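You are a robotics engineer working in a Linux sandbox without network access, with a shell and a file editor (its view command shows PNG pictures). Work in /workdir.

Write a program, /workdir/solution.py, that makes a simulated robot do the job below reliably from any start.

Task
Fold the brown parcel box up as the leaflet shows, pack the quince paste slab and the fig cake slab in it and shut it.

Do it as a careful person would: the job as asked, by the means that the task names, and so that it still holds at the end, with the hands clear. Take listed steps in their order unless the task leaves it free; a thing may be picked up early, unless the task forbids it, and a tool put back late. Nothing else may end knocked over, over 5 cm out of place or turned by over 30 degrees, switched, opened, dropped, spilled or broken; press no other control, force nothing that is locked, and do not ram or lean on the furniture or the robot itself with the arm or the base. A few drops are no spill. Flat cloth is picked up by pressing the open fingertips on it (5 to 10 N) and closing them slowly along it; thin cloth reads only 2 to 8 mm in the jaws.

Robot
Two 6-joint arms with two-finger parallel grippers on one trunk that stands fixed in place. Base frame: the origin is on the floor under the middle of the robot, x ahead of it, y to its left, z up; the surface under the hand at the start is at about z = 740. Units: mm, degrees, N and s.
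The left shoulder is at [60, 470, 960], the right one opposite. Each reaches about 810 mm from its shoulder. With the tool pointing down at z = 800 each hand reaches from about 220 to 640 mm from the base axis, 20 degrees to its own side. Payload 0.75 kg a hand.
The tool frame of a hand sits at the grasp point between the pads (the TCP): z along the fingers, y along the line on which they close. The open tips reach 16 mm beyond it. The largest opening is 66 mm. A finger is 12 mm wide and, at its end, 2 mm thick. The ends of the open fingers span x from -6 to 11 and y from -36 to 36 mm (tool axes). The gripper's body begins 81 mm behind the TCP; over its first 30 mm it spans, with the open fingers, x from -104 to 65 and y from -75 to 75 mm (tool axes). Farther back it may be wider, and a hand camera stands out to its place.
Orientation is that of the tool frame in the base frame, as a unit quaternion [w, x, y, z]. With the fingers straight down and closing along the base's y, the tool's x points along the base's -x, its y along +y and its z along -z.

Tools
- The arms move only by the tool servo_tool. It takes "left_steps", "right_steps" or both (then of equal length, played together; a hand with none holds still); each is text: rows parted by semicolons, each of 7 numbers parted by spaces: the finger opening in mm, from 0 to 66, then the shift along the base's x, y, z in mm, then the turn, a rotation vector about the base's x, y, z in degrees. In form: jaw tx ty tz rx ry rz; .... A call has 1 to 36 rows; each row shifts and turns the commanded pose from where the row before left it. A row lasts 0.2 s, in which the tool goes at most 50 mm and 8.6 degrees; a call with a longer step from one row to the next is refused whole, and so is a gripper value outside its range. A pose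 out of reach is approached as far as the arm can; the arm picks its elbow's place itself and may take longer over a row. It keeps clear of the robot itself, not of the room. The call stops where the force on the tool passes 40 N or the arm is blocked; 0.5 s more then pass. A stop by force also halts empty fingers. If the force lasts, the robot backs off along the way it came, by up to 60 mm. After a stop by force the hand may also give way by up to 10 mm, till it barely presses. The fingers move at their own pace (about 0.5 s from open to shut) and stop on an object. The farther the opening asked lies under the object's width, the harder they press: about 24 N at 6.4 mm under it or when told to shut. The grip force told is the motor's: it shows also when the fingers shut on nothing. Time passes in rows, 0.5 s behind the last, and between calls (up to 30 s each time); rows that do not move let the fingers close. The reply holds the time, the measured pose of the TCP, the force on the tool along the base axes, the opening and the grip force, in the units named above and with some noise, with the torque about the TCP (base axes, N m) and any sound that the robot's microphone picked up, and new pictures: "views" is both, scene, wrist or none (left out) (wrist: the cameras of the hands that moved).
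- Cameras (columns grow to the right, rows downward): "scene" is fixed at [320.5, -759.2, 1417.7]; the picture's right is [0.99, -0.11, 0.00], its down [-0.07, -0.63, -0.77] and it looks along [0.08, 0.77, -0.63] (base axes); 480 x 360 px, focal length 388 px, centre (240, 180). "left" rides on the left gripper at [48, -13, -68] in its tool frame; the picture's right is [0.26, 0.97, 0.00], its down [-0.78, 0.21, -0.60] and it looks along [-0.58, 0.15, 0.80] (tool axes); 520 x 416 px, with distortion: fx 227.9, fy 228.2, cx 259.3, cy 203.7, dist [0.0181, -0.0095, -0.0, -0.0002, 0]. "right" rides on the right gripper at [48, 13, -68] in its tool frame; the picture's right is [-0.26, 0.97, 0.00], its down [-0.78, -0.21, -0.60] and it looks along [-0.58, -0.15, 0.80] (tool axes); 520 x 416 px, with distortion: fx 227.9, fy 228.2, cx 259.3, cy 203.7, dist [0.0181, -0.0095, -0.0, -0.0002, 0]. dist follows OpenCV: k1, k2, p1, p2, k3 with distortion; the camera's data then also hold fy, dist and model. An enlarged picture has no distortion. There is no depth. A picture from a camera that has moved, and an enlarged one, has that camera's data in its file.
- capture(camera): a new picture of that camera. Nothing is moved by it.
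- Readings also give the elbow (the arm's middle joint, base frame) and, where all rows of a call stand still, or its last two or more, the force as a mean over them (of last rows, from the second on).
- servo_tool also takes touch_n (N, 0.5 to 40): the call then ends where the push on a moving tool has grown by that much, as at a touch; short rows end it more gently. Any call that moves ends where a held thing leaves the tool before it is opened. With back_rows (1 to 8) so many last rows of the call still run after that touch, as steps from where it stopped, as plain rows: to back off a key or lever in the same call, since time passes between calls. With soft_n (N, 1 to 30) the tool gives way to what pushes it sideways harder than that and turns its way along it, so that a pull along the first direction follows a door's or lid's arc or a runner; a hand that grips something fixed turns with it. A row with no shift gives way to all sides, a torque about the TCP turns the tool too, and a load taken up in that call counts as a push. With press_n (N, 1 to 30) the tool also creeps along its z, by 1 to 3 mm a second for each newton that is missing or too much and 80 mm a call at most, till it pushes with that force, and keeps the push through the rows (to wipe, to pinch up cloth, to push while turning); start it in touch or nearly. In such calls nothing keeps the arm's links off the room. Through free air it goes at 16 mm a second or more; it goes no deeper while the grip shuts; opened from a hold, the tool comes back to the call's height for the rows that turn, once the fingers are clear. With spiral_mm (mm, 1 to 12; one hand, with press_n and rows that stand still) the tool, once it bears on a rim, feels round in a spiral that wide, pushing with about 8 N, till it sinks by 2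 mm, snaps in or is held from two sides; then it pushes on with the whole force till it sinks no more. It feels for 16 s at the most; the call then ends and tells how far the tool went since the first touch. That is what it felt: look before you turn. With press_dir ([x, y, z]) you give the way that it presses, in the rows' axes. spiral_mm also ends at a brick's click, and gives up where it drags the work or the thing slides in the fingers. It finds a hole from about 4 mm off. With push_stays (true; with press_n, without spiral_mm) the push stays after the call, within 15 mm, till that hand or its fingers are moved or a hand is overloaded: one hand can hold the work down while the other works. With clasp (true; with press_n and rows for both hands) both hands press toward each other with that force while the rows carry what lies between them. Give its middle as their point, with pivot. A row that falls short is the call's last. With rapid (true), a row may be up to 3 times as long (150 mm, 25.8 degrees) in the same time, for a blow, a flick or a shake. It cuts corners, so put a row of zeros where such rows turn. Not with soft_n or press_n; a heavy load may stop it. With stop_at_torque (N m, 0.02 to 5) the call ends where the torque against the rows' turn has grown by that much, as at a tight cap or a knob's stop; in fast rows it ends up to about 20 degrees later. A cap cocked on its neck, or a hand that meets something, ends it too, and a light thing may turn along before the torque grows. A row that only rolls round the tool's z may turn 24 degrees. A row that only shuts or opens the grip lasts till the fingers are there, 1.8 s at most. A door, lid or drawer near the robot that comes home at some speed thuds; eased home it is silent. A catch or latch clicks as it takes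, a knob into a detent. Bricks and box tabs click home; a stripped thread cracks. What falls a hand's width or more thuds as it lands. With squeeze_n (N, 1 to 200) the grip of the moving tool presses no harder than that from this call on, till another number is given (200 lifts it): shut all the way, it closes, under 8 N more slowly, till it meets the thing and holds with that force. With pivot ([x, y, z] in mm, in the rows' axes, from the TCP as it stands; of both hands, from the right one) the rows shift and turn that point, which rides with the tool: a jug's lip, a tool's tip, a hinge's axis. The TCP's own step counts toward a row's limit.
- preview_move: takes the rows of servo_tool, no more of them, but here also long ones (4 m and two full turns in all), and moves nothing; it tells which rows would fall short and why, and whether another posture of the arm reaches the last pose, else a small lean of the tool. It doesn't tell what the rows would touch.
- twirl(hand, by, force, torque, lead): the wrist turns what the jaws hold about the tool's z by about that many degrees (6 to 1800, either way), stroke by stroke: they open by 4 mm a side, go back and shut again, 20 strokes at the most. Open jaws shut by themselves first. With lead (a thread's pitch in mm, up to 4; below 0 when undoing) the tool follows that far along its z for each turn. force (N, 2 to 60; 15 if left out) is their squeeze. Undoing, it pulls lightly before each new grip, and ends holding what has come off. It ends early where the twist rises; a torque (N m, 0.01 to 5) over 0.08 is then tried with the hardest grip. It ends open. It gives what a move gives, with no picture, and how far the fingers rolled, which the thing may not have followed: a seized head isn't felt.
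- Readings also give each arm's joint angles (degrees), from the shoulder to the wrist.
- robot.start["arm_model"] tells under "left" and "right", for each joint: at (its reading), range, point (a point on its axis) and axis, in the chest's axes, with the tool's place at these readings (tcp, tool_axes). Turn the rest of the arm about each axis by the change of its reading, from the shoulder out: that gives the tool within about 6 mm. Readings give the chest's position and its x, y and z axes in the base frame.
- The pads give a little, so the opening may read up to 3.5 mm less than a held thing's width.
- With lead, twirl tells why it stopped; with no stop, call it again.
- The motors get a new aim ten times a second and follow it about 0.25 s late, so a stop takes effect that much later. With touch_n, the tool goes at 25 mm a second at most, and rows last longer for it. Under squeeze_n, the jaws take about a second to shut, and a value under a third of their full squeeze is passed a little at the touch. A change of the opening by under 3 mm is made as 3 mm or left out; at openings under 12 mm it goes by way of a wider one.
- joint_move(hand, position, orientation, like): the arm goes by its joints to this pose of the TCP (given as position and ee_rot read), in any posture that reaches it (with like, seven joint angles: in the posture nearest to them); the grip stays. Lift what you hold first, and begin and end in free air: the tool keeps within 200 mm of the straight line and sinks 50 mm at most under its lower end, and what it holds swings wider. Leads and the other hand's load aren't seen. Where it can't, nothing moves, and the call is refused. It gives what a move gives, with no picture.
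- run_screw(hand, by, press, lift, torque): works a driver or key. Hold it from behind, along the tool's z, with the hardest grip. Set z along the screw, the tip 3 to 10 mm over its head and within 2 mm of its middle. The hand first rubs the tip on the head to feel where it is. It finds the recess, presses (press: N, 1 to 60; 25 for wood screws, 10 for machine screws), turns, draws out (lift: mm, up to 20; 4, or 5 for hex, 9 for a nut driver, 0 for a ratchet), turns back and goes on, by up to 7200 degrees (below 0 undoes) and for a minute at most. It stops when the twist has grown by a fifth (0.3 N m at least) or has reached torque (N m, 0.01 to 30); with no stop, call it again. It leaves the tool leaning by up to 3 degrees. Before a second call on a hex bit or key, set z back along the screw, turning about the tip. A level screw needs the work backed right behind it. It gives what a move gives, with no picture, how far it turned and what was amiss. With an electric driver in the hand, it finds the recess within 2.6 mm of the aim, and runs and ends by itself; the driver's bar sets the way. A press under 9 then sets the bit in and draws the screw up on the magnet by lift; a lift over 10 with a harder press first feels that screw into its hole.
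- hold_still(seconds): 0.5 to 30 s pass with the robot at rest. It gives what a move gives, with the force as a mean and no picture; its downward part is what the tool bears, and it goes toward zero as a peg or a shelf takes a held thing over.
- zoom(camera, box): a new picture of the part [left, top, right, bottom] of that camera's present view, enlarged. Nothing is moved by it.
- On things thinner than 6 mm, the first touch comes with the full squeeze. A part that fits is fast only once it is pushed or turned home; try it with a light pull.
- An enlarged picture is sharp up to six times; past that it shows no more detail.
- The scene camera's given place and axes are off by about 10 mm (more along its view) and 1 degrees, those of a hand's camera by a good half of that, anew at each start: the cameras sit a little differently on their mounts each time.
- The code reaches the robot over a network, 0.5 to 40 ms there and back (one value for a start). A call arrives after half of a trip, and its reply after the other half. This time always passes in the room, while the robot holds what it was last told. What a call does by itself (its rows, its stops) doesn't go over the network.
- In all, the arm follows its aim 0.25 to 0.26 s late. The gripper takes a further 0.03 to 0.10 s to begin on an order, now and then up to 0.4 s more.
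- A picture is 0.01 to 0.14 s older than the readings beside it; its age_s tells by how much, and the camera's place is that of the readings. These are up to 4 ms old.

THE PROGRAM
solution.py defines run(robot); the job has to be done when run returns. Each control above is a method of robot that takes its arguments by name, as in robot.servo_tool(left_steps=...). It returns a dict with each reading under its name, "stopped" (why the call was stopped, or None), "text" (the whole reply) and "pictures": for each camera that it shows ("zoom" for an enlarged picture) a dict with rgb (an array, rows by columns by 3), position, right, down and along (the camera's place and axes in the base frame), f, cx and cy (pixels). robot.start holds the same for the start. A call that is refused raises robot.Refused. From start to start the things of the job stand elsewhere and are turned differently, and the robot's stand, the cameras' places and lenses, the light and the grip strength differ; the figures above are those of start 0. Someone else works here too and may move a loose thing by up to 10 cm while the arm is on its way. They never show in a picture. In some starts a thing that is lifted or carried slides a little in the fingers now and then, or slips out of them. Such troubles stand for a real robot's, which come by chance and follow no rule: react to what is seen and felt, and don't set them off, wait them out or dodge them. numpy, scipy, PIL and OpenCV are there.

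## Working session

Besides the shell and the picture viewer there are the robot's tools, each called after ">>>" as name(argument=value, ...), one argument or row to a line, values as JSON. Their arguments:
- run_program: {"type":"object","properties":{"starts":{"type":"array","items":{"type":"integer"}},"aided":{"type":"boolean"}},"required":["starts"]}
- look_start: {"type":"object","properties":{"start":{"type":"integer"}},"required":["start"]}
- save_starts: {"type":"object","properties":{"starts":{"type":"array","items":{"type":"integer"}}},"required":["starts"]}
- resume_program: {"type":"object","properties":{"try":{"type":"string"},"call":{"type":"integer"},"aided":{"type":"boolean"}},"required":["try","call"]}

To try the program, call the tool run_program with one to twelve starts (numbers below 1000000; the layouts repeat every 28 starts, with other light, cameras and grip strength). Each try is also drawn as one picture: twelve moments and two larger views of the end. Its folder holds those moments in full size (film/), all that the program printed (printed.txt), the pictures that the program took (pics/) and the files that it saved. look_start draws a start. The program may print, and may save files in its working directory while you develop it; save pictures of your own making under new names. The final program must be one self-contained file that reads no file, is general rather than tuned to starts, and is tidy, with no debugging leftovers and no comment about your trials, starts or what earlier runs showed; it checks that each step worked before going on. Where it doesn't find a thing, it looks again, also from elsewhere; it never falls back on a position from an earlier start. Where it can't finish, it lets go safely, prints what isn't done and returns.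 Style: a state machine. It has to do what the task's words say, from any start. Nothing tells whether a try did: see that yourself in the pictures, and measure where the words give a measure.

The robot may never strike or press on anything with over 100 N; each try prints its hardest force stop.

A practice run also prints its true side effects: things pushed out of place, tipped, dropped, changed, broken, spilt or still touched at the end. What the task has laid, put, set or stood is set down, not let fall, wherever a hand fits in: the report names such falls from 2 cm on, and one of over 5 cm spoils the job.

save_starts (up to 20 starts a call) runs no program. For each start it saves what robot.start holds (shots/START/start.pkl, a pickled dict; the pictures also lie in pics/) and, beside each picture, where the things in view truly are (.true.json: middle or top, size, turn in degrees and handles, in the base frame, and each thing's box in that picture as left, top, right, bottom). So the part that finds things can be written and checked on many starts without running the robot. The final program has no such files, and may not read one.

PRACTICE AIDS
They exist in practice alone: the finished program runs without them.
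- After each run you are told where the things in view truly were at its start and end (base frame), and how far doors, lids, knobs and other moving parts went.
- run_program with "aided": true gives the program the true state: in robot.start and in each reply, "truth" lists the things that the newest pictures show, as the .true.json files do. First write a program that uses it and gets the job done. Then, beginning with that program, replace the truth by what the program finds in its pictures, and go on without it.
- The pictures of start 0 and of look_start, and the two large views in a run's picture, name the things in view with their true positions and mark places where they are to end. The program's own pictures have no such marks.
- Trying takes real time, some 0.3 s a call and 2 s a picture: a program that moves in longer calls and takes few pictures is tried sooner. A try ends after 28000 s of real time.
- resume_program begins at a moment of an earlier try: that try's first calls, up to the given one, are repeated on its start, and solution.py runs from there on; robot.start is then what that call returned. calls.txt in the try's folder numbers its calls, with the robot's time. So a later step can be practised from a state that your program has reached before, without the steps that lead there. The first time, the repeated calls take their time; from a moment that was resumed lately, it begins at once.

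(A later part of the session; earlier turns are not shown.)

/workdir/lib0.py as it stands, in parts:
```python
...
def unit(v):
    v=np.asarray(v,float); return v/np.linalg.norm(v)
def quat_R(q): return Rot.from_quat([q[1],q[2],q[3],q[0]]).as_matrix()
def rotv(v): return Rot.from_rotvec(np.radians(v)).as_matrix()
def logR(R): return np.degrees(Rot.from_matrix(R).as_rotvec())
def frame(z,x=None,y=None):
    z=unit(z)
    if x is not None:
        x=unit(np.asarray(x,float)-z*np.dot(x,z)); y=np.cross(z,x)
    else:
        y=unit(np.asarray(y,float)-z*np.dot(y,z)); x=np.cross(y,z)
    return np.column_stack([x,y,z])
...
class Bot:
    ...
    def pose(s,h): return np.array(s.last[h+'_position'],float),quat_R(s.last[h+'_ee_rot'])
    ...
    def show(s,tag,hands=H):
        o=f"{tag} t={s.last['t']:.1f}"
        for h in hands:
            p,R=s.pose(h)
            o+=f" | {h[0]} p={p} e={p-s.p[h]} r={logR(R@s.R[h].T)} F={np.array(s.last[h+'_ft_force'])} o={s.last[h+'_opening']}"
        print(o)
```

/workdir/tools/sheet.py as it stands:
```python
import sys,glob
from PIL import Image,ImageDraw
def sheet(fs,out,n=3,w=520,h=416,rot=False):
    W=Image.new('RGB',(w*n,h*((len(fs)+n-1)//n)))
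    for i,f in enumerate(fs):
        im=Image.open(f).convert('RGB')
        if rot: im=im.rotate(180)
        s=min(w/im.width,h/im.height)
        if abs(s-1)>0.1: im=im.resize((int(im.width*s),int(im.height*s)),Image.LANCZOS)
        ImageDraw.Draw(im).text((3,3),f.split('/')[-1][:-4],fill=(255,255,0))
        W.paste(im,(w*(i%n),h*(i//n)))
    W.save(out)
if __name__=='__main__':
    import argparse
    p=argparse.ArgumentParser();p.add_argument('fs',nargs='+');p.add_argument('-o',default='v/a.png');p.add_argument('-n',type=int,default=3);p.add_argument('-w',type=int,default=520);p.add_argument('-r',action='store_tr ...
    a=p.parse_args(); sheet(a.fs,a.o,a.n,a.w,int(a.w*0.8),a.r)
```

```bash
cd /workdir; cut -c1-220 runs/005_start0/printed.txt | grep -v '^left\|^right\|^chest' | head -36; python3 tools/sheet.py -w 720 -n 2 runs/005_start0/pics/0*_zoom.png; ls runs/005_start0/pics/*.png
```

```text
pose t=3.8 | r p=[ 429.  -227.4  905.3] e=[-1.   2.6  5.3] r=[-0.4  0.7  1. ] F=[0.6 1.  1.8] o=65.9
pose t=6.1 | r p=[ 428.6 -231.   904.6] e=[-1.4 -1.   4.6] r=[-35.5   3.4  -2.9] F=[-2.1 -4.3  3. ] o=65.9
pose t=9.5 | r p=[ 429.1 -230.9  898.5] e=[-0.9 -0.9 -1.5] r=[-35.3   5.1  -2.3] F=[ 0.6  0.7 -2.6] o=0.0
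pose t=12.9 | r p=[ 428.9 -230.4  904.5] e=[-1.1 -0.4  4.5] r=[-35.3   3.4  -2.9] F=[-0.6 -1.8  2.1] o=0.0
t: 12.9
still t=13.7 | r p=[ 428.9 -230.4  904.5] e=[-1.1 -0.4  4.5] r=[-35.3   3.4  -2.9] F=[-1.2 -1.9  1.8] o=0.0
still t=14.4 | r p=[ 428.9 -230.4  904.5] e=[-1.1 -0.4  4.5] r=[-35.3   3.4  -2.9] F=[-1.9 -1.7  2.1] o=0.0
still t=15.1 | r p=[ 428.9 -230.4  904.5] e=[-1.1 -0.4  4.5] r=[-35.3   3.4  -2.9] F=[-2.1 -0.7  1.7] o=0.0
still t=15.8 | r p=[ 428.9 -230.4  904.5] e=[-1.1 -0.4  4.5] r=[-35.3   3.4  -2.9] F=[-1.7 -1.   1. ] o=0.0
down t=19.6 | r p=[ 475.  -229.6  854.5] e=[-5.   0.4  4.5] r=[ 0.8  0.  35. ] F=[-7.  -3.8  0.4] o=0.0
800 t=20.5 | r p=[ 477.4 -228.5  808.4] e=[-2.6  1.5  8.4] r=[ 0.8 -0.1 35.2] F=[-0.2  1.3  1.3] o=0.0
780 t=21.3 | r p=[ 478.6 -227.9  788.8] e=[-1.4  2.1  8.8] r=[ 0.7  0.  35.2] F=[0.9 1.2 2.7] o=0.0
770 t=22.0 | r p=[ 477.9 -228.5  777.8] e=[-2.1  1.5  7.8] r=[ 0.8 -0.1 35.2] F=[1.3 0.7 3.1] o=0.0
765 t=22.7 | r p=[ 477.5 -228.6  771.9] e=[-2.5  1.4  6.9] r=[ 0.8  0.  35.2] F=[-0.3  1.1  3.5] o=0.0
760 t=23.5 | r p=[ 477.9 -228.6  767.2] e=[-2.1  1.4  7.2] r=[ 0.8  0.  35.2] F=[0.5 0.6 2.6] o=0.0
755 t=24.2 | r p=[ 477.3 -228.6  762.1] e=[-2.7  1.4  7.1] r=[ 0.8  0.2 35.2] F=[-1.  -0.7  2.4] o=0.0
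750 t=24.9 | r p=[ 477.6 -228.6  756.9] e=[-2.4  1.4  6.9] r=[ 0.8  0.  35.1] F=[ 1.5 -0.3  1.6] o=0.0
745 t=25.6 | r p=[ 478.1 -228.4  755.8] e=[-1.9  1.6 10.8] r=[ 0.9  0.  35.1] F=[-2.8 -0.8  9.6] o=0.0
740 t=26.4 | r p=[ 478.3 -228.5  755.7] e=[-1.7  1.5 15.7] r=[ 0.9  0.  35.1] F=[-8.  -3.7 16.8] o=0.0
735 t=27.1 | r p=[ 478.4 -228.5  755.6] e=[-1.6  1.5 20.6] r=[ 0.9  0.  35.1] F=[-11.4  -6.3  24.1] o=0.0
730 t=27.9 | r p=[ 478.5 -228.5  755.4] e=[-1.5  1.5 25.4] r=[ 0.9 -0.1 35.2] F=[-18.   -9.1  32.5] o=0.0
STOP stopped in row 1 (right hand): the force on the tool passed its limit at 44 N (the readings are from after the stop); the commanded pose is now the measured one
725 t=28.7 | r p=[ 476.9 -227.2  756.1] e=[0. 0. 0.] r=[0. 0. 0.] F=[-1.1  0.4  0.5] o=0.0
t: 28.7
stops so far: 1, the hardest at 44 N
stopped in row 1 (right hand): the force on the tool passed its limit at 44 N (the readings are from after the stop); the commanded pose is now the measured one
up t=30.4 | r p=[ 476.3 -235.4  774.3] e=[ -3.7  -5.4 -15.7] r=[-1.8  1.1  0.1] F=[ 0.1 -0.5 -4.5] o=0.0
STOP stopped in row 2 (right hand): the force on the tool changed by as much as was asked; the commanded pose now lies on the row's line, as far along as the tool got
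touch t=33.1 | r p=[ 484.8 -230.7  756. ] e=[0. 0. 0.] r=[0. 0. 0.] F=[-0.5  0.1  5.9] o=0.0
t: 33.1
stops so far: 1, the hardest at 44 N
stopped in row 2 (right hand): the force on the tool changed by as much as was asked; the commanded pose now lies on the row's line, as far along as the tool got
still t=33.9 | r p=[ 484.8 -230.7  756. ] e=[0. 0. 0.] r=[0. 0. 0.] F=[-0.5  0.8  6. ] o=0.0
still t=34.6 | r p=[ 484.8 -230.7  756. ] e=[0. 0. 0.] r=[0. 0. 0.] F=[ 0.2 -0.8  5.3] o=0.0
up t=35.4 | r p=[ 477.6 -233.5  769.4] e=[ -7.2  -2.8 -16.6] r=[-1.1  1.3  0.1] F=[ 0.1  0.5 -4.5] o=0.0
runs/005_start0/pics/000_left.png
runs/005_start0/pics/000_right.png
runs/005_start0/pics/000_scene.png
runs/005_start0/pics/002_zoom.png
runs/005_start0/pics/005_zoom.png
runs/005_start0/pics/007_zoom.png
runs/005_start0/pics/010_zoom.png
runs/005_start0/pics/015_right.png
```

View /workdir/v/a.png

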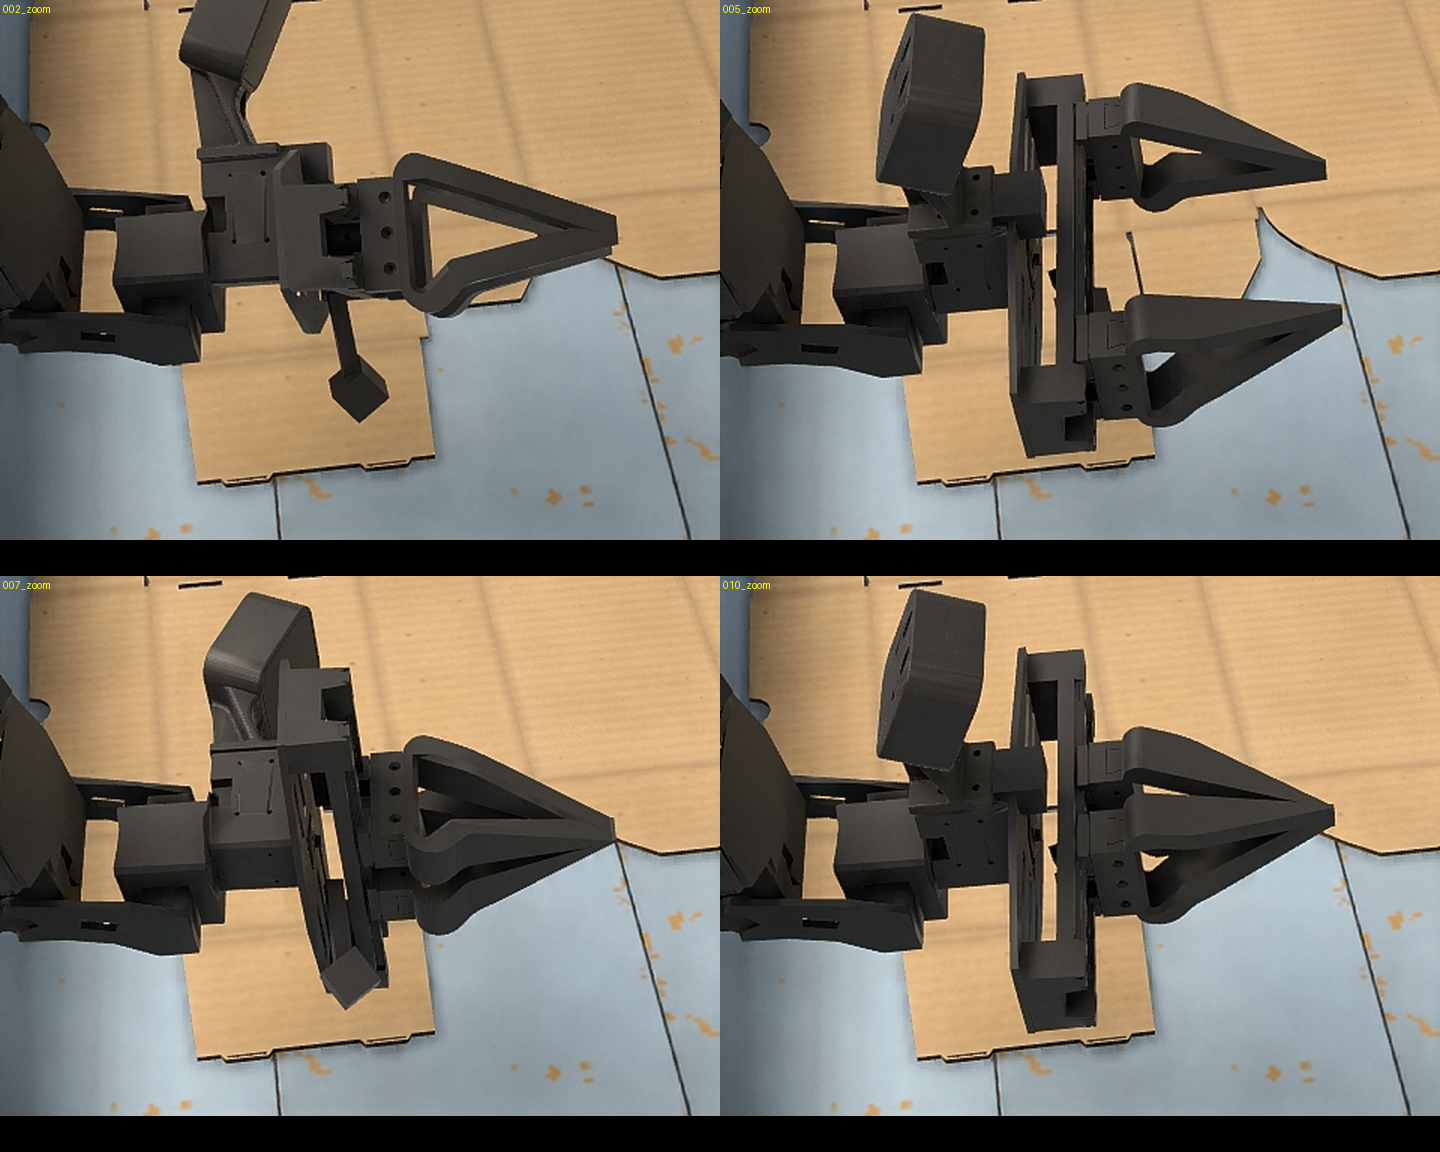

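```bash
cd /workdir; cat > kin.py <<'E'
class Arm:
    def __init__(s,model,chest):
        k=[0,1,3,4,5,6]
        s.at=np.array(model['at'])[k]; s.rng=np.array(model['range'])[k]
        s.pt=np.array(model['point'])[k]+chest; s.ax=np.array([unit(model['axis'][i]) for i in k])
        s.tcp=np.array(model['tcp'])+chest
        U,_,V=np.linalg.svd(np.array(model['tool_axes']).T); s.R0=U@V
    def fk(s,q,jac=False):
        R=np.eye(3); t=np.zeros(3); A=[];P=[]
        for i in range(6):
            A.append(R@s.ax[i]); P.append(R@s.pt[i]+t)
            Q=rotv(s.ax[i]*(q[i]-s.at[i])); t=R@(s.pt[i]-Q@s.pt[i])+t; R=R@Q
        p=R@s.tcp+t; R=R@s.R0
        if not jac: return p,R
        return p,R,np.array([np.r_[np.cross(a,p-o)*np.pi/180,a] for a,o in zip(A,P)]).T
    def ik(s,p,R,q):
        q=np.array(q,float); W=np.array([1,1,1,3,3,3.])
        for it in range(60):
            pp,RR,J=s.fk(q,True); e=np.r_[p-pp,logR(R@RR.T)]*W
            if np.linalg.norm(e)<0.02: break
            J=J*W[:,None]; d=np.linalg.solve(J.T@J+0.01*np.eye(6),J.T@e)
            q=np.clip(q+d*min(1,15/np.abs(d).max()),s.rng[:,0],s.rng[:,1])
        return q,np.linalg.norm(e)
def joints(r,h): return np.array(r[h+'_joint angles'])[[0,1,3,4,5,6]]
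E
cat > exp.py <<'E'
def run(robot):
    b=Bot(robot)
    cam=robot.start['pictures']['scene']
    def zoomat(p,w):
        d=p-cam['position']; z=d@cam['along']; u=cam['cx']+cam['f']*(d@cam['right'])/z; v=cam['cy']+cam['f']*(d@cam['down'])/z
        k=w*cam['f']/z
        return robot.zoom(camera='scene',box=[int(u-k),int(v-.75*k),int(u+k),int(v+.75*k)])
    log=[]
    def go(**k):
        r=b.go(**k); 
        t=r['text'].split('chest axes')[1].split('\n')[1:]
        if t: print(t)
        log.append(({h:(b.p[h],b.R[h]) for h in H},{k:v for k,v in r.items() if k not in('pictures',)}))
    P=np.array([430,-230,900.]); al=unit(P-cam['position'])
    z=unit(np.cross(al,np.cross([0.3,0.3,-1],al)))
    out=[]
    for j,x in ((66,al),(0,al),(0,np.cross(z,al)*np.sign(-np.cross(z,al)[0]))):
        R=frame(z,x=x)
        go(right=[(P,R,j),(P,R,j)]); b.show('pose',['right']); print(joints(b.last,'right'))
        r=zoomat(P-50*z,110); out.append((b.pose('right'),r['pictures']['zoom']))
    pickle.dump(out,open('grip.pkl','wb'))
    rng=np.random.default_rng(0)
    R0={'left':frame([0.2,-0.5,-1],x=[-1,0.5,0]),'right':frame([0.2,0.5,-1],x=[-1,-0.5,0])}
    P0={'left':np.array([350,150,880.]),'right':np.array([350,-150,880.])}
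    go(**{h:[(P0[h],R0[h],0)] for h in H})
    for i in range(40):
        a=[1,1,0.3,0.1][i//10]
        go(**{h:[(P0[h]+a*rng.uniform(-50,50,3),rotv(a*rng.uniform(-15,15,3))@R0[h])] for h in H},mm=[30,10][i%2],deg=[7,3][i%2])
    pickle.dump((robot.start['arm_model'],log),open('log.pkl','wb'))
E
cat lib0.py kin.py exp.py > solution.py
```

```text
(no output)
```

>>> run_program(
  starts=[0],
)

```text
start 0: the program ran to its end; ended at 71 s after 47 calls; force stops 0; side effects: none; picture: runs/006_start0/film.png
truly, at the start (base frame, mm): brown parcel box middle [331.0, 38.0, 741.0], turned -89.0 degrees; quince paste slab middle [463.0, 295.0, 750.0], turned -106.0 degrees; brown parcel box inside top [335.0, 38.0, 743.0], turned -89.0 degrees; fig cake slab middle [377.0, -335.0, 750.0], turned -114.0 degrees; brown parcel box left back ear middle [416.0, 160.0, 741.0], turned to 0.0 degrees (shut 90.0, open 0.0); brown parcel box right wall top middle [334.0, -129.0, 741.0], turned to 0.0 degrees (shut 90.0, open 0.0); brown parcel box right inner wall middle [335.0, -164.0, 741.0], turned to 0.0 degrees (shut 90.0, open 0.0); brown parcel box left wall top middle [327.0, 205.0, 741.0], turned to 0.0 degrees (shut 90.0, open 0.0); brown parcel box left inner wall middle [326.0, 240.0, 741.0], turned to 0.0 degrees (shut 90.0, open 0.0); brown parcel box right outer wall middle [334.0, -93.0, 741.0], turned to -0.0 degrees (shut 90.0, open 0.0); brown parcel box left outer wall middle [328.0, 169.0, 741.0], turned to -0.0 degrees (shut 90.0, open 0.0); brown parcel box right front ear middle [246.0, -84.0, 741.0], turned to -0.0 degrees (shut 90.0, open 0.0); brown parcel box left lid wing middle [505.0, 153.0, 741.0], turned to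 0.0 degrees (shut 90.0, open 0.0); brown parcel box right back ear middle [421.0, -80.0, 741.0], turned to 0.0 degrees (shut 90.0, open 0.0); brown parcel box left front ear middle [241.0, 156.0, 741.0], turned to -0.0 degrees (shut 90.0, open 0.0); brown parcel box back wall middle [420.0, 40.0, 741.0], turned to -0.0 degrees (shut 90.0, open 0.0)
truly, at the end (base frame, mm): brown parcel box middle [331.0, 38.0, 741.0], turned -89.0 degrees; quince paste slab middle [463.0, 295.0, 750.0], turned -106.0 degrees; brown parcel box inside top [335.0, 38.0, 743.0], turned -89.0 degrees; fig cake slab middle [377.0, -335.0, 750.0], turned -114.0 degrees; brown parcel box left outer wall middle [328.0, 169.0, 741.0], turned to -0.0 degrees (shut 90.0, open 0.0); brown parcel box right inner wall middle [335.0, -164.0, 741.0], turned to 0.0 degrees (shut 90.0, open 0.0); brown parcel box right wall top middle [334.0, -129.0, 741.0], turned to 0.0 degrees (shut 90.0, open 0.0); brown parcel box left wall top middle [327.0, 205.0, 741.0], turned to 0.0 degrees (shut 90.0, open 0.0); brown parcel box left back ear middle [416.0, 160.0, 741.0], turned to 0.0 degrees (shut 90.0, open 0.0); brown parcel box right outer wall middle [334.0, -93.0, 741.0], turned to -0.0 degrees (shut 90.0, open 0.0); brown parcel box left inner wall middle [326.0, 240.0, 741.0], turned to 0.0 degrees (shut 90.0, open 0.0); brown parcel box right back ear middle [421.0, -80.0, 741.0], turned to 0.0 degrees (shut 90.0, open 0.0); brown parcel box left front ear middle [241.0, 156.0, 741.0], turned to -0.0 degrees (shut 90.0, open 0.0); brown parcel box back wall middle [420.0, 40.0, 741.0], turned to -0.0 degrees (shut 90.0, open 0.0); brown parcel box right front ear middle [246.0, -84.0, 741.0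], turned to -0.0 degrees (shut 90.0, open 0.0); brown parcel box front wall middle [242.0, 36.0, 741.0], turned to 0.0 degrees (shut 90.0, open 0.0)
truly, parts that move: brown parcel box left back ear turns from 90 (shut) to 0 (open) degrees: 0 at the start, 0 to 0 on the way, 0 at the end; brown parcel box right wall top turns from 90 (shut) to 0 (open) degrees: 0 at the start, 0 to 0 on the way, 0 at the end; brown parcel box right inner wall turns from 90 (shut) to 0 (open) degrees: 0 at the start, 0 to 0 on the way, 0 at the end; brown parcel box left wall top turns from 90 (shut) to 0 (open) degrees: 0 at the start, 0 to 0 on the way, 0 at the end; brown parcel box left inner wall turns from 90 (shut) to 0 (open) degrees: 0 at the start, 0 to 0 on the way, 0 at the end; brown parcel box right outer wall turns from 90 (shut) to 0 (open) degrees: -0 at the start, -0 to -0 on the way, -0 at the end; brown parcel box left outer wall turns from 90 (shut) to 0 (open) degrees: -0 at the start, -0 to -0 on the way, -0 at the end; brown parcel box right front ear turns from 90 (shut) to 0 (open) degrees: -0 at the start, -0 to -0 on the way, -0 at the end
pose t=3.8 | r p=[ 426.1 -228.7  901.8] e=[-3.9  1.3  1.8] r=[-1.   0.2  0.6] F=[-4.9 -6.8 -0.4] o=65.9
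[ 51.5  35.6  82.2 -43.   91.1 152.4]
pose t=5.1 | r p=[ 427.6 -229.8  902. ] e=[-2.4  0.2  2. ] r=[-1.3 -0.2  0.5] F=[-2.5 -4.1  1.4] o=0.0
[ 51.4  35.7  82.2 -43.3  91.1 152.6]
pose t=8.5 | r p=[ 426.5 -230.1  896.5] e=[-3.5 -0.1 -3.5] r=[-0.3  0.3  0.4] F=[2.8 4.8 0.7] o=0.0
[ 51.2  35.7  82.8 -42.5  90.   62.8]
```

```bash
cd /workdir; python3 tools/sheet.py -w 640 -n 3 runs/006_start0/pics/0*_zoom.png; cat > tools/fric.py <<'E'
exec(open('lib0.py').read());exec(open('kin.py').read())
np.set_printoptions(precision=2)
m,log=pickle.load(open('runs/006_start0/log.pkl','rb'))
for h in H:
    A=Arm(m[h],np.array([0,0,960.])); print(h)
    qp=None;D=[];S=[];E=[]
    for c,r in log[3:]:
        q=joints(r,h); p,R=A.fk(q)
        E.append(np.r_[p-r[h+'_position'],logR(R@quat_R(r[h+'_ee_rot']).T)])
        qm,_=A.ik(np.array(r[h+'_position']),quat_R(r[h+'_ee_rot']),q)
        qc,_=A.ik(*c[h],q)
        if qp is not None:
            D.append(qc-qm);S.append(qm-qp)
        qp=qm
    D=np.array(D);S=np.array(S)
    print('fk err',np.mean(E,0),np.std(E,0))
    for j in range(6):
        a=D[S[:,j]>0.7,j];b=D[S[:,j]<-0.7,j]
        print(j,'up %.2f+-%.2f down %.2f+-%.2f'%(a.mean(),a.std(),b.mean(),b.std()))
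    if h=='right':
        for d,s in list(zip(D,S))[18::2]: print(s,d)
E
python3 tools/fric.py
```

```text
left
fk err [-0.07 -0.02  0.11  0.   -0.   -0.  ] [0.27 0.23 0.29 0.05 0.07 0.06]
0 up 0.43+-0.16 down 0.00+-0.21
1 up 0.86+-0.15 down -0.93+-0.25
2 up -0.06+-0.27 down -0.94+-0.20
3 up -0.94+-0.37 down -1.18+-0.42
4 up 0.36+-0.23 down -0.05+-0.30
5 up 1.06+-0.52 down 0.76+-0.52
right
fk err [ 0.02 -0.12 -0.01 -0.01  0.01 -0.  ] [0.27 0.23 0.31 0.07 0.06 0.07]
0 up 0.65+-0.60 down 0.19+-0.47
1 up -0.07+-1.42 down -2.05+-1.61
2 up 2.77+-3.55 down 2.48+-3.61
3 up 7.81+-19.38 down 2.34+-2.94
4 up -3.44+-4.02 down -3.74+-3.97
5 up -3.00+-3.42 down -9.85+-20.80
[ -4.49 -14.17  -4.85 -49.06  26.54  57.83] [ 1.45 -4.35  6.18  3.21 -7.75 -4.1 ]
[  1.41   1.13  -8.32 -24.95  -1.92  38.54] [ 1.21 -1.62  5.84  7.37 -7.71 -8.86]
[ -1.97   2.22   0.53   9.25  -1.81 -15.79] [  0.18  -2.11   7.37   8.25  -7.69 -10.08]
[-0.09 -0.01  2.97  7.08 -1.88 -5.64] [  0.55  -2.27   6.8    9.85  -7.09 -11.52]
[-0.39  0.02 -0.16  5.62  2.21 -0.43] [ 0.92 -2.62  6.44  4.42 -7.93 -5.38]
[ 2.09 -0.   -0.83 -2.13 -0.2   6.22] [ 1.19 -2.28  6.26  2.86 -8.3  -3.74]
[-0.21  0.88 -4.99 -6.54  5.89  4.37] [ 0.81 -2.15  6.18  4.44 -7.63 -5.99]
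[-0.66  0.03 -0.22  3.2  -0.64 -3.01] [ 0.84 -2.49  6.41  5.72 -7.96 -6.93]
[ 0.01  0.05 -2.68 -1.2   1.85  2.96] [ 0.88 -2.45  5.81  5.35 -7.18 -6.48]
[ 0.42  0.04 -0.48 -1.79  2.76  2.17] [ 1.24 -2.74  6.    4.16 -7.46 -5.24]
[ 0.54  0.02  1.53 -0.01 -2.27  0.89] [ 1.26 -3.93  7.08  4.89 -8.51 -5.81]
```

View /workdir/v/a.png

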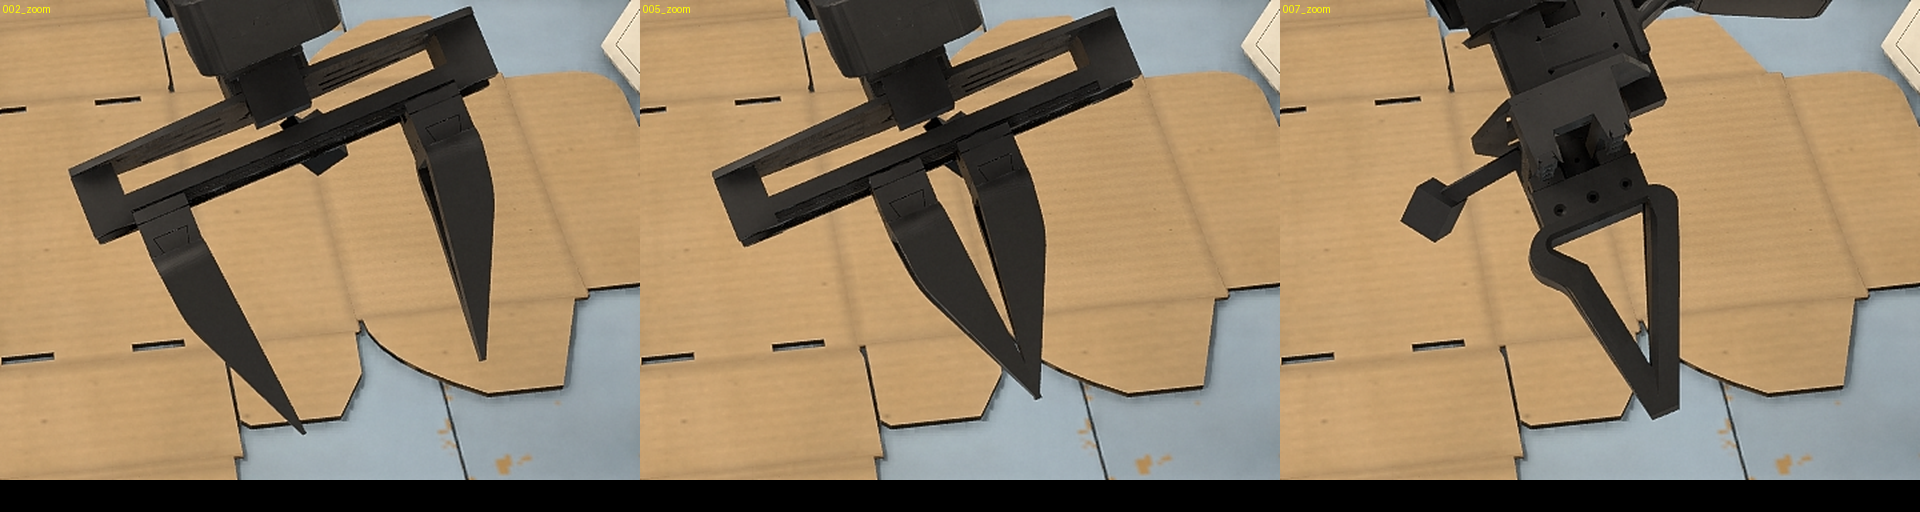

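```bash
cd /workdir; cat > tools/t.py <<'E'
exec(open('lib0.py').read());exec(open('kin.py').read())
m,log=pickle.load(open('runs/006_start0/log.pkl','rb'))
h='right'
for c,r in log[2:24]:
    print(r['t'],c[h][0],r[h+'_position']-c[h][0],logR(quat_R(r[h+'_ee_rot'])@c[h][1].T),joints(r,h),np.array(r['left_position']))
print(log[8][1].keys())
E
python3 tools/t.py
```

```text
8.5 [ 430. -230.  900.] [-3.5 -0.1 -3.5] [-0.3  0.3  0.4] [ 51.2  35.7  82.8 -42.5  90.   62.8] [ 399.1  220.6 1026.7]
11.3 [ 350. -150.  880.] [-3.8 -1.7 -7.3] [-0.9  1.3  0.4] [ 42.3  11.  118.9  26.5  28.6  -1.9] [351.8 150.4 886.6]
12.8 [ 360.7 -127.1  884.4] [-3.2  0.8  6.7] [ 0.5 -0.3  0.1] [ 40.5  11.4 119.1  52.5  25.4  -7.4] [362.1 125.9 840.5]
15.5 [ 330.  -157.7  832.8] [-2.9 -3.6  4.6] [ 0.7  0.3 -0.5] [ 44.8  15.7 117.1  15.9  34.    6.2] [380.2 105.  892.5]
16.9 [ 368.8 -161.1  843.5] [-6.  -0.6 -3.9] [-0.1  1.2  0.6] [ 37.7  15.7 123.5  57.2  20.6 -29.8] [359.2 140.1 917.2]
19.0 [ 359.4 -166.2  869.2] [-3.2 -0.8 -7.4] [-0.5  1.4  0. ] [ 36.   11.  129.5  82.1  21.1 -65.9] [346.7 188.2 918.7]
20.4 [ 333.6 -185.   875. ] [-2.4 -1.9 -3.8] [-0.2  0.7 -0. ] [ 43.6   2.9 137.5  86.2   5.1 -50.8] [308.5 182.9 915.4]
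23.4 [ 320.  -105.8  866.5] [-2.4 -4.4  4.2] [ 0.6  0.4 -0.7] [ 50.4  17.1 106.7  13.1  43.1   7. ] [339.1 125.5 841.3]
24.7 [ 394.9 -154.   905.8] [-5.  -2.1 -9.7] [-0.8  1.5  0. ] [ 35.4  14.8 107.6  29.1  41.8 -15. ] [342.9 196.7 875.5]
27.2 [ 392.7 -103.2  831.5] [-5.1 -1.5  3.2] [ 0.1  0.4 -0.6] [ 34.2  31.4  99.1  52.1  48.6 -33.2] [340.4 177.5 899.5]
28.4 [ 380.2 -107.6  856.6] [ -3.2  -2.6 -11.3] [-0.2  2.3 -0.1] [ 40.8  23.2 106.9  37.   32.9 -23.2] [315.2 196.1 915.3]
31.1 [ 375.8 -148.7  922.9] [ -3.5  -3.2 -14. ] [-0.7  1.3 -0.1] [43.1 16.  99.   6.6 55.4 30.8] [305.3 172.2 897.7]
32.6 [ 388.8 -177.4  842.5] [-1.7  1.   7.5] [ 0.8 -0.  -0.2] [ 36.3  17.3 112.9  22.9  33.2  -5.4] [333.1 147.2 916.1]
35.0 [ 395.9 -163.1  885.3] [ -6.1  -2.7 -14.2] [-0.8  1.5 -0.1] [ 34.4  16.5 110.7  31.9  38.    2.2] [378.3 157.  861.4]
36.9 [ 301.  -163.5  837.9] [-4.6 -2.1 -5.1] [-0.2  1.2 -0.1] [ 45.6   9.7 136.   82.   12.7 -62.3] [339.  193.5 829.4]
40.1 [ 348.9 -102.4  907.6] [-2.  -2.1  2.2] [ 0.5  0.3 -0. ] [ 49.2  11.9 108.7  10.9  34.4   5.8] [389.9 114.1 916.8]
41.6 [ 388.  -118.8  896.8] [-3.8 -0.2  1.6] [ 0.2  0.3 -0.3] [ 33.   20.2 104.6  52.1  48.2 -26.5] [387.2 154.7 866.7]
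43.9 [ 339.6 -109.   886.1] [ -1.4  -1.5 -10.3] [-0.8  1.5 -0.1] [ 50.3  12.  119.2  15.9  16.6  11. ] [381.8 125.6 845.5]
45.5 [ 397.8 -141.   862. ] [-4.2 -1.3  2.6] [0.8 0.1 0. ] [ 41.9  20.1 103.8   9.6  39.3  21.7] [354.1 108.4 919.2]
47.6 [ 317.7 -161.2  836.3] [14.1  2.8 -2.3] [-3.5  4.8 -0.7] [ 46.3  12.6 131.1  69.6   5.6 -42.3] [358.4 159.  920.9]
49.6 [ 307.4 -193.   916.9] [11.7  2.9 -4.4] [-3.5  5.1 -0.9] [ 41.8  -1.6 126.2  19.6  32.4  16.4] [386.8 148.8 922.8]
52.0 [ 309.3 -142.1  849.7] [11.4  2.   9.1] [-3.5  2.9 -0.8] [ 40.3  13.4 121.9  52.   31.7 -37.3] [368.3 132.3 893.1]
dict_keys(['stopped', 'text', 't', 'left_position', 'left_ee_rot', 'left_ft_force', 'left_torque', 'left_opening', 'left_gripper_force', 'left_joint angles', 'left_elbow', 'right_position', 'right_ee_rot', 'right_ft_force', 'right_torque', 'right_opening', 'right_gripper_force', 'right_joint angles', 'right_elbow', "left joints allow a turn about the tool's z of", "right joints allow a turn about the tool's z of", 'chest position', 'chest axes'])
```

```bash
cd /workdir; cat > lib.py <<'E'
import numpy as np, pickle, json, cv2
from scipy.spatial.transform import Rotation as Rot
np.set_printoptions(precision=1,suppress=True,linewidth=200)
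H=('left','right'); SIDE={'left':1,'right':-1}
TIP=16.0
LAG=np.array([0.22,0.9,0.45,0.12,0.2,0.15])
def unit(v):
    v=np.asarray(v,float); return v/np.linalg.norm(v)
def quat_R(q): return Rot.from_quat([q[1],q[2],q[3],q[0]]).as_matrix()
def rotv(v): return cv2.Rodrigues(np.radians(np.asarray(v,float)))[0]
def logR(R): return np.degrees(Rot.from_matrix(R).as_rotvec())
def sind(a): return np.sin(np.radians(a))
def cosd(a): return np.cos(np.radians(a))
def frame(z,x=None,y=None):
    z=unit(z)
    if x is not None:
        x=unit(np.asarray(x,float)-z*np.dot(x,z)); y=np.cross(z,x)
    else:
        y=unit(np.asarray(y,float)-z*np.dot(y,z)); x=np.cross(y,z)
    return np.column_stack([x,y,z])
def joints(r,h): return np.array(r[h+'_joint angles'])[[0,1,3,4,5,6]]
class Arm:
    def __init__(s,model,chest):
        k=[0,1,3,4,5,6]
        s.at=np.array(model['at'])[k]; s.rng=np.array(model['range'])[k]
        s.pt=np.array(model['point'])[k]+chest; s.ax=np.array([unit(model['axis'][i]) for i in k])
        s.tcp=np.array(model['tcp'])+chest
        U,_,V=np.linalg.svd(np.array(model['tool_axes']).T); s.R0=U@V
    def fk(s,q,jac=False):
        R=np.eye(3); t=np.zeros(3); A=[];P=[]
        for i in range(6):
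            A.append(R@s.ax[i]); P.append(R@s.pt[i]+t)
            Q=rotv(s.ax[i]*(q[i]-s.at[i])); t=R@(s.pt[i]-Q@s.pt[i])+t; R=R@Q
        p=R@s.tcp+t; R=R@s.R0
        if not jac: return p,R
        A=np.array(A)
        return p,R,np.hstack([np.cross(A,p-np.array(P))*np.pi/180,A]).T
    def ik(s,p,R,q):
        q=np.array(q,float); W=np.array([1,1,1,3,3,3.])
        for it in range(60):
            pp,RR,J=s.fk(q,True); e=np.r_[p-pp,logR(R@RR.T)]*W
            if np.linalg.norm(e)<0.02: break
            J=J*W[:,None]; d=np.linalg.solve(J.T@J+0.01*np.eye(6),J.T@e)
            q=np.clip(q+d*min(1,15/np.abs(d).max()),s.rng[:,0],s.rng[:,1])
        return q,np.linalg.norm(e)
class Hand:
    def __init__(s,name,r,model):
        s.name=name; s.arm=Arm(model,np.array([0,0,960.])); s.jaw=min(66,round(r[name+'_opening']))
        s.lag=np.zeros(6); s.read(r); s.sync()
    def read(s,r):
        s.Rm=quat_R(r[s.name+'_ee_rot']); s.pm=np.array(r[s.name+'_position'],float)
        s.tip=s.pm+TIP*s.Rm[:,2]; s.qm=joints(r,s.name); s.F=np.array(r[s.name+'_ft_force']); s.opening=r[s.name+'_opening']
    def sync(s):
        s.q=s.arm.ik(s.pm,s.Rm,s.qm)[0]; s.aim=s.tip.copy(); s.R=s.Rm.copy(); s.cmd=s.arm.fk(s.q+s.lag)
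    def path(s,way,mm,deg):
        p,R,j=s.aim,s.R,s.jaw; out=[]
        for w in way:
            q,Q,k=(list(w)+[None,None])[:3]
            q=p if q is None else np.asarray(q,float); Q=R if Q is None else Q; k=j if k is None else k
            rv=logR(Q@R.T); n=int(max(1,np.ceil(np.linalg.norm(q-p)/mm),np.ceil(np.linalg.norm(rv)/deg)))
            out+=[(p+(q-p)*i/n,rotv(rv*i/n)@R,k) for i in range(1,n+1)]
            p,R,j=q,Q,k
        return out
    def rows(s,path):
        out=[]
        for tip,R,j in path:
            q,err=s.arm.ik(tip-TIP*R[:,2],R,s.q)
            if err>1: print('REACH',s.name,tip,round(err,1),q)
            elif np.abs(q-s.q).max()>20: print('SINGULAR',s.name,s.q,q)
            s.lag=np.clip(s.lag+(q-s.q)*LAG/0.08,-LAG,LAG)
            p,Q=s.arm.fk(q+s.lag)
            out.append([j,*(p-s.cmd[0]),*logR(Q@s.cmd[1].T)])
            s.q,s.cmd,s.aim,s.R,s.jaw=q,(p,Q),tip,R,j
        return out
class Bot:
    def __init__(s,robot,model=None):
        s.r=robot; s.last=robot.start; s.truth={}; s.take(s.last,False)
        s.h={h:Hand(h,s.last,(model or robot.start['arm_model'])[h]) for h in H}; s.L,s.Rt=s.h['left'],s.h['right']
    def take(s,r,hands=True):
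        if hands:
            s.last=r
            for h in s.h.values(): h.read(r)
        s.fresh={t['name'].replace('brown parcel ','').replace('box ',''):t for t in r.get('truth',[])}
        s.truth.update(s.fresh)
        return r
    def go(s,left=None,right=None,mm=30,deg=7,views='none',free=False,**kw):
        paths={h:s.h[h].path(w,mm,deg) for h,w in (('left',left),('right',right)) if w}
        n=max(len(r) for r in paths.values())
        for r in paths.values(): r+=[r[-1]]*(n-len(r))
        for i in range(0,n,36):
            a={h+'_steps':';'.join(' '.join('%.3f'%x for x in row) for row in s.h[h].rows(r[i:i+36])) for h,r in paths.items()}
            s.take(s.r.servo_tool(views=views if i+36>=n else 'none',**a,**kw))
            extra=[l for l in s.last['text'].split('chest axes')[1].split('\n')[1:] if not l.startswith('stops so far')]
            if extra: print('NOTE',extra)
            if s.last['stopped']:
                for h in paths: s.h[h].lag*=0; s.h[h].sync()
                return False
        if free is True: free=list(paths)
        for h in free or []:
            e=s.h[h].tip-s.h[h].aim
            if np.linalg.norm(e)>5: print('OFF',h,e)
            s.h[h].sync()
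        return True
    def show(s,tag,hands=H):
        o=f"{tag} t={s.last['t']:.0f}"
        for n in hands:
            h=s.h[n]
            o+=f" | {n[0]} tip={h.tip} e={h.tip-h.aim} F={h.F}"
        print(o)
    def angles(s):
        sh=lambda n:''.join(w[0] for w in n.split())
        b=s.truth['box']
        print('   box',b['centre'],b['yaw'],b['tilt'],' '.join(f"{sh(n)}={t['now']:.0f}" for n,t in sorted(s.fresh.items()) if 'now' in t and abs(t['now'])>0.5))
    def snap(s,c,w=200):
        cam=s.scene
        d=c-cam['position']; z=d@cam['along']; u=cam['cx']+cam['f']*(d@cam['right'])/z; v=cam['cy']+cam['f']*(d@cam['down'])/z
        k=w*cam['f']/z
        s.take(s.r.zoom(camera='scene',box=[int(max(0,u-k)),int(max(0,v-.75*k)),int(min(480,u+k)),int(min(360,v+.75*k))]),False)
E
cat > exp.py <<'E'
def run(robot):
    b=Bot(robot); b.scene=robot.start['pictures']['scene']
    t=b.truth['box']; C=np.array([*t['centre'][:2],740.]); B=rotv([0,0,t['yaw']+90])
    W=lambda u,v,z: C+B@[u,v,z]
    RL=B@frame([0,-sind(25),-cosd(25)],x=[-1,0,0]); RR=B@frame([0,sind(42),-cosd(42)],x=[-1,0,0])
    def look(tag,v=-100):
        b.show(tag); b.snap(W(0,v,30),170); b.angles()
    b.go(left=[(W(0,70,120),RL,0),(W(0,70,25),)],right=[(W(0,-250,120),RR,0),(W(0,-250,25),)],free=True)
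    b.go(left=[(W(0,70,15),RL)],right=[(W(0,-248,15),RR)],free=True); b.show('pre'); print(b.L.qm,b.Rt.qm)
    b.go(left=[(W(0,70,-6),RL)],right=[(W(0,-248,-3),RR)],mm=8); look('down',-200)
    b.go(right=[(W(0,-228,-3),RR)],mm=4); look('in',-200)
    b.go(right=[(W(0,-226,6),RR)],mm=3); look('up',-200)
    b.go(right=[(W(0,-215,15),RR)],mm=3); look('up',-200)
    b.go(right=[(W(0,-180,25),RR)],mm=6); look('up',-200)
    b.go(right=[(W(0,-150,30),RR)],mm=6); look('up')
    b.go(right=[(W(0,-180,25),RR),(W(0,-240,20),RR)],mm=10); look('rel')
    b.go(right=[(W(0,-150,30),RR),(W(0,-101,45),RR)],mm=8); look('90')
    b.go(right=[(W(0,-150,30),RR),(W(0,-240,20),RR)],mm=10); look('rel')
    b.go(right=[(W(0,-150,30),RR),(W(0,-101,45),RR),(W(0,-70,45),RR)],mm=8); look('120')
    b.go(right=[(W(0,-101,45),RR),(W(0,-150,30),RR),(W(0,-240,20),RR)],mm=10); look('rel')
    robot.hold_still(seconds=20); look('later')
E
cat lib.py exp.py > solution.py
```

```text
(no output)
```

>>> run_program(
  starts=[0],
  aided=true,
)

```text
start 0: the program ran to its end; ended at 55 s after 26 calls; force stops 1, the hardest at 40 N; side effects: sweet box is still touched; picture: runs/007_start0/film.png
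truly, at the start (base frame, mm): brown parcel box middle [331.0, 38.0, 741.0], turned -89.0 degrees; quince paste slab middle [463.0, 295.0, 750.0], turned -106.0 degrees; brown parcel box inside top [335.0, 38.0, 743.0], turned -89.0 degrees; fig cake slab middle [377.0, -335.0, 750.0], turned -114.0 degrees; brown parcel box left back ear middle [416.0, 160.0, 741.0], turned to 0.0 degrees (shut 90.0, open 0.0); brown parcel box right wall top middle [334.0, -129.0, 741.0], turned to 0.0 degrees (shut 90.0, open 0.0); brown parcel box right inner wall middle [335.0, -164.0, 741.0], turned to 0.0 degrees (shut 90.0, open 0.0); brown parcel box left wall top middle [327.0, 205.0, 741.0], turned to 0.0 degrees (shut 90.0, open 0.0); brown parcel box left inner wall middle [326.0, 240.0, 741.0], turned to 0.0 degrees (shut 90.0, open 0.0); brown parcel box right outer wall middle [334.0, -93.0, 741.0], turned to -0.0 degrees (shut 90.0, open 0.0); brown parcel box left outer wall middle [328.0, 169.0, 741.0], turned to -0.0 degrees (shut 90.0, open 0.0); brown parcel box right front ear middle [246.0, -84.0, 741.0], turned to -0.0 degrees (shut 90.0, open 0.0); brown parcel box left lid wing middle [505.0, 153.0, 741.0], turned to 0.0 degrees (shut 90.0, open 0.0); brown parcel box right back ear middle [421.0, -80.0, 741.0], turned to 0.0 degrees (shut 90.0, open 0.0); brown parcel box left front ear middle [241.0, 156.0, 741.0], turned to -0.0 degrees (shut 90.0, open 0.0); brown parcel box back wall middle [420.0, 40.0, 741.0], turned to -0.0 degrees (shut 90.0, open 0.0)
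truly, at the end (base frame, mm): brown parcel box middle [333.0, 45.0, 741.0], turned -89.0 degrees; quince paste slab middle [463.0, 295.0, 750.0], turned -106.0 degrees; brown parcel box inside top [337.0, 45.0, 743.0], turned -89.0 degrees; fig cake slab middle [381.0, -331.0, 750.0], turned -115.0 degrees; brown parcel box right inner wall middle [335.0, -157.0, 742.0], turned to 0.4 degrees (shut 90.0, open 0.0); brown parcel box left outer wall middle [332.0, 176.0, 741.0], turned to -0.0 degrees (shut 90.0, open 0.0); brown parcel box right wall top middle [335.0, -122.0, 742.0], turned to 0.4 degrees (shut 90.0, open 0.0); brown parcel box left front ear middle [245.0, 164.0, 742.0], turned to 0.0 degrees (shut 90.0, open 0.0); brown parcel box left wall top middle [332.0, 212.0, 741.0], turned to 0.0 degrees (shut 90.0, open 0.0); brown parcel box front wall middle [245.0, 44.0, 742.0], turned to 0.0 degrees (shut 90.0, open 0.0); brown parcel box left back ear middle [420.0, 166.0, 742.0], turned to 0.0 degrees (shut 90.0, open 0.0); brown parcel box back wall middle [423.0, 46.0, 741.0], turned to -0.0 degrees (shut 90.0, open 0.0); brown parcel box right outer wall middle [335.0, -86.0, 742.0], turned to 0.2 degrees (shut 90.0, open 0.0); brown parcel box left inner wall middle [332.0, 247.0, 741.0], turned to -0.0 degrees (shut 90.0, open 0.0); brown parcel box right front ear middle [247.0, -76.0, 742.0], turned to 0.0 degrees (shut 90.0, open 0.0); brown parcel box right back ear middle [422.0, -74.0, 742.0], turned to 0.0 degrees (shut 90.0, open 0.0)
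truly, parts that move: brown parcel box left back ear turns from 90 (shut) to 0 (open) degrees: 0 at the start, 0 to 0 on the way, 0 at the end; brown parcel box right wall top turns from 90 (shut) to 0 (open) degrees: 0 at the start, 0 to 0.4 on the way, 0.4 at the end; brown parcel box right inner wall turns from 90 (shut) to 0 (open) degrees: 0 at the start, 0 to 0.4 on the way, 0.4 at the end; brown parcel box left wall top turns from 90 (shut) to 0 (open) degrees: 0 at the start, 0 to 0 on the way, 0 at the end; brown parcel box left inner wall turns from 90 (shut) to 0 (open) degrees: 0 at the start, 0 to 0 on the way, -0 at the end; brown parcel box right outer wall turns from 90 (shut) to 0 (open) degrees: -0 at the start, -0 to 0.2 on the way, 0.2 at the end; brown parcel box left outer wall turns from 90 (shut) to 0 (open) degrees: -0 at the start, -0 to -0 on the way, -0 at the end; brown parcel box right front ear turns from 90 (shut) to 0 (open) degrees: -0 at the start, -0 to -0 on the way, 0 at the end
 107.8 754.5] e=[0. 0. 0.] F=[-4.3  4.1  2.9] | r tip=[ 334.9 -209.5  753.9] e=[0. 0. 0.] F=[-3.9 -2.6  3.7]
[ 45.1  30.1 112.9  44.   24.7   8.1] [ 22.7  28.6 130.8  87.   38.6 -58.2]
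down t=5 | l tip=[334.7 102.4 747.2] e=[ 4.9 -5.6 13.2] F=[-5.2  8.3 22.2] | r tip=[ 338.7 -207.9  742.9] e=[3.4 2.1 5.9] F=[-8.5 -2.8 20.3]
   box [333.0, 34.0, 741.0] -89.0 0 
NOTE ['stopped in row 6 (right hand): the force on the tool passed its limit at 40 N (the readings are from after the stop); the commanded pose is now the measured one']
in t=7 | l tip=[335.3 101.9 747.4] e=[ 5.5 -6.1 13.4] F=[0.6 0.6 4.1] | r tip=[ 339.  -200.3  740.2] e=[0. 0. 0.] F=[-0.2 -4.   7.7]
   box [333.0, 34.0, 741.0] -89.0 0 
up t=8 | l tip=[336.4 102.4 747.7] e=[ 6.6 -5.6 13.7] F=[0.3 2.6 4.9] | r tip=[ 336.6 -194.5  740.9] e=[ 1.6 -6.6 -5.1] F=[-0.7 -9.2 -3.7]
   box [333.0, 40.0, 742.0] -89.0 0 
up t=10 | l tip=[336.6 102.4 747.7] e=[ 6.8 -5.5 13.7] F=[ 2.1 -1.5  0.6] | r tip=[ 333.8 -178.   750.8] e=[-1.  -1.  -4.2] F=[-0.4 -1.1 -5.6]
   box [333.0, 45.0, 741.0] -89.0 0 
up t=12 | l tip=[336.6 102.4 747.7] e=[ 6.8 -5.5 13.7] F=[ 1.3 -0.7  0.7] | r tip=[ 333.7 -143.2  760.7] e=[-0.5 -1.2 -4.3] F=[-0.9  0.2 -4.1]
   box [333.0, 45.0, 741.0] -89.0 0 
up t=14 | l tip=[336.6 102.4 747.7] e=[ 6.8 -5.5 13.7] F=[ 1.7  0.1 -0.5] | r tip=[ 333.8 -113.1  766.5] e=[ 0.2 -1.1 -3.5] F=[-3.6 -3.6  2.6]
   box [333.0, 45.0, 741.0] -89.0 0 
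rel t=16 | l tip=[336.6 102.4 747.7] e=[ 6.8 -5.5 13.7] F=[ 2.  -0.5  0.3] | r tip=[ 332.5 -203.2  757. ] e=[-2.7 -1.2 -3. ] F=[ 4.5  2.9 -5.4]
   box [333.0, 45.0, 741.0] -89.0 0 
90 t=21 | l tip=[336.6 102.4 747.7] e=[ 6.8 -5.5 13.7] F=[ 0.7 -0.6  1.6] | r tip=[332.9 -65.  781. ] e=[ 0.2 -2.  -4. ] F=[-3.2 -4.   2.3]
   box [333.0, 45.0, 741.0] -89.0 0 
rel t=25 | l tip=[336.6 102.4 747.7] e=[ 6.8 -5.5 13.7] F=[ 1.7 -1.   0.9] | r tip=[ 333.6 -202.9  756.8] e=[-1.6 -1.  -3.2] F=[ 4.9  2.4 -5.9]
   box [333.0, 45.0, 741.0] -89.0 0 
120 t=30 | l tip=[336.6 102.4 747.7] e=[ 6.8 -5.5 13.7] F=[ 1.  -0.3  0.7] | r tip=[330.9 -34.5 779.2] e=[-1.3 -2.5 -5.8] F=[-3.1 -5.4  3.6]
   box [333.0, 45.0, 741.0] -89.0 0 
rel t=34 | l tip=[336.5 102.4 747.7] e=[ 6.7 -5.5 13.7] F=[ 1.6 -0.3  0.7] | r tip=[ 331.9 -203.1  757. ] e=[-3.3 -1.1 -3. ] F=[ 5.   2.6 -6.7]
   box [333.0, 45.0, 741.0] -89.0 0 
later t=34 | l tip=[336.5 102.4 747.7] e=[ 6.7 -5.5 13.7] F=[ 1.6 -0.3  0.7] | r tip=[ 331.9 -203.1  757. ] e=[-3.3 -1.1 -3. ] F=[ 5.   2.6 -6.7]
   box [333.0, 45.0, 741.0] -89.0 0
```

```bash
cd /workdir; cat > exp.py <<'E'
def run(robot):
    b=Bot(robot); b.scene=robot.start['pictures']['scene']
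    t=b.truth['box']; C=np.array([*t['centre'][:2],740.]); B=rotv([0,0,t['yaw']+90])
    W=lambda u,v,z: C+B@[u,v,z]
    RL=B@frame([0,-sind(20),-cosd(20)],x=[-1,0,0]); RR=B@frame([0,sind(35),-cosd(35)],x=[-1,0,0])
    def look(tag,v=-100,w=170):
        b.show(tag,['right']); b.snap(W(0,v,30),w); b.angles()
    b.go(left=[(W(0,70,120),RL,0),(W(0,70,25),)],right=[(W(0,-250,120),RR,0),(W(0,-250,25),)],free=True)
    b.go(left=[(W(0,70,15),RL)],right=[(W(0,-244,15),RR)],free=True); b.show('pre'); print(b.L.qm,b.Rt.qm)
    b.go(left=[(W(0,70,-2),RL)],right=[(W(0,-244,-1),RR)],mm=8); b.show('down')
    z=b.Rt.tip[2]-740
    b.go(right=[(W(0,-229,z-1),RR)],mm=4); look('in',-220,90); b.show('')
    b.go(right=[(W(0,-227,z+6),RR)],mm=3); look('up',-220,90)
    b.go(right=[(W(0,-220,z+14),RR)],mm=3); look('up',-220,90)
    b.go(right=[(W(0,-180,25),RR)],mm=6); look('up',-200)
    b.go(right=[(W(0,-150,30),RR)],mm=6); look('up')
    b.go(right=[(W(0,-180,25),RR),(W(0,-240,20),RR)],mm=10); look('rel')
    b.go(right=[(W(0,-150,30),RR),(W(0,-101,45),RR)],mm=8); look('90')
    b.go(right=[(W(0,-150,30),RR),(W(0,-240,20),RR)],mm=10); look('rel')
    b.go(right=[(W(0,-150,30),RR),(W(0,-101,45),RR),(W(0,-70,45),RR)],mm=8); look('120')
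    b.go(right=[(W(0,-101,45),RR),(W(0,-150,30),RR),(W(0,-240,20),RR)],mm=10); look('rel')
    robot.hold_still(seconds=20); look('later')
E
cat lib.py exp.py > solution.py
```

```text
(no output)
```

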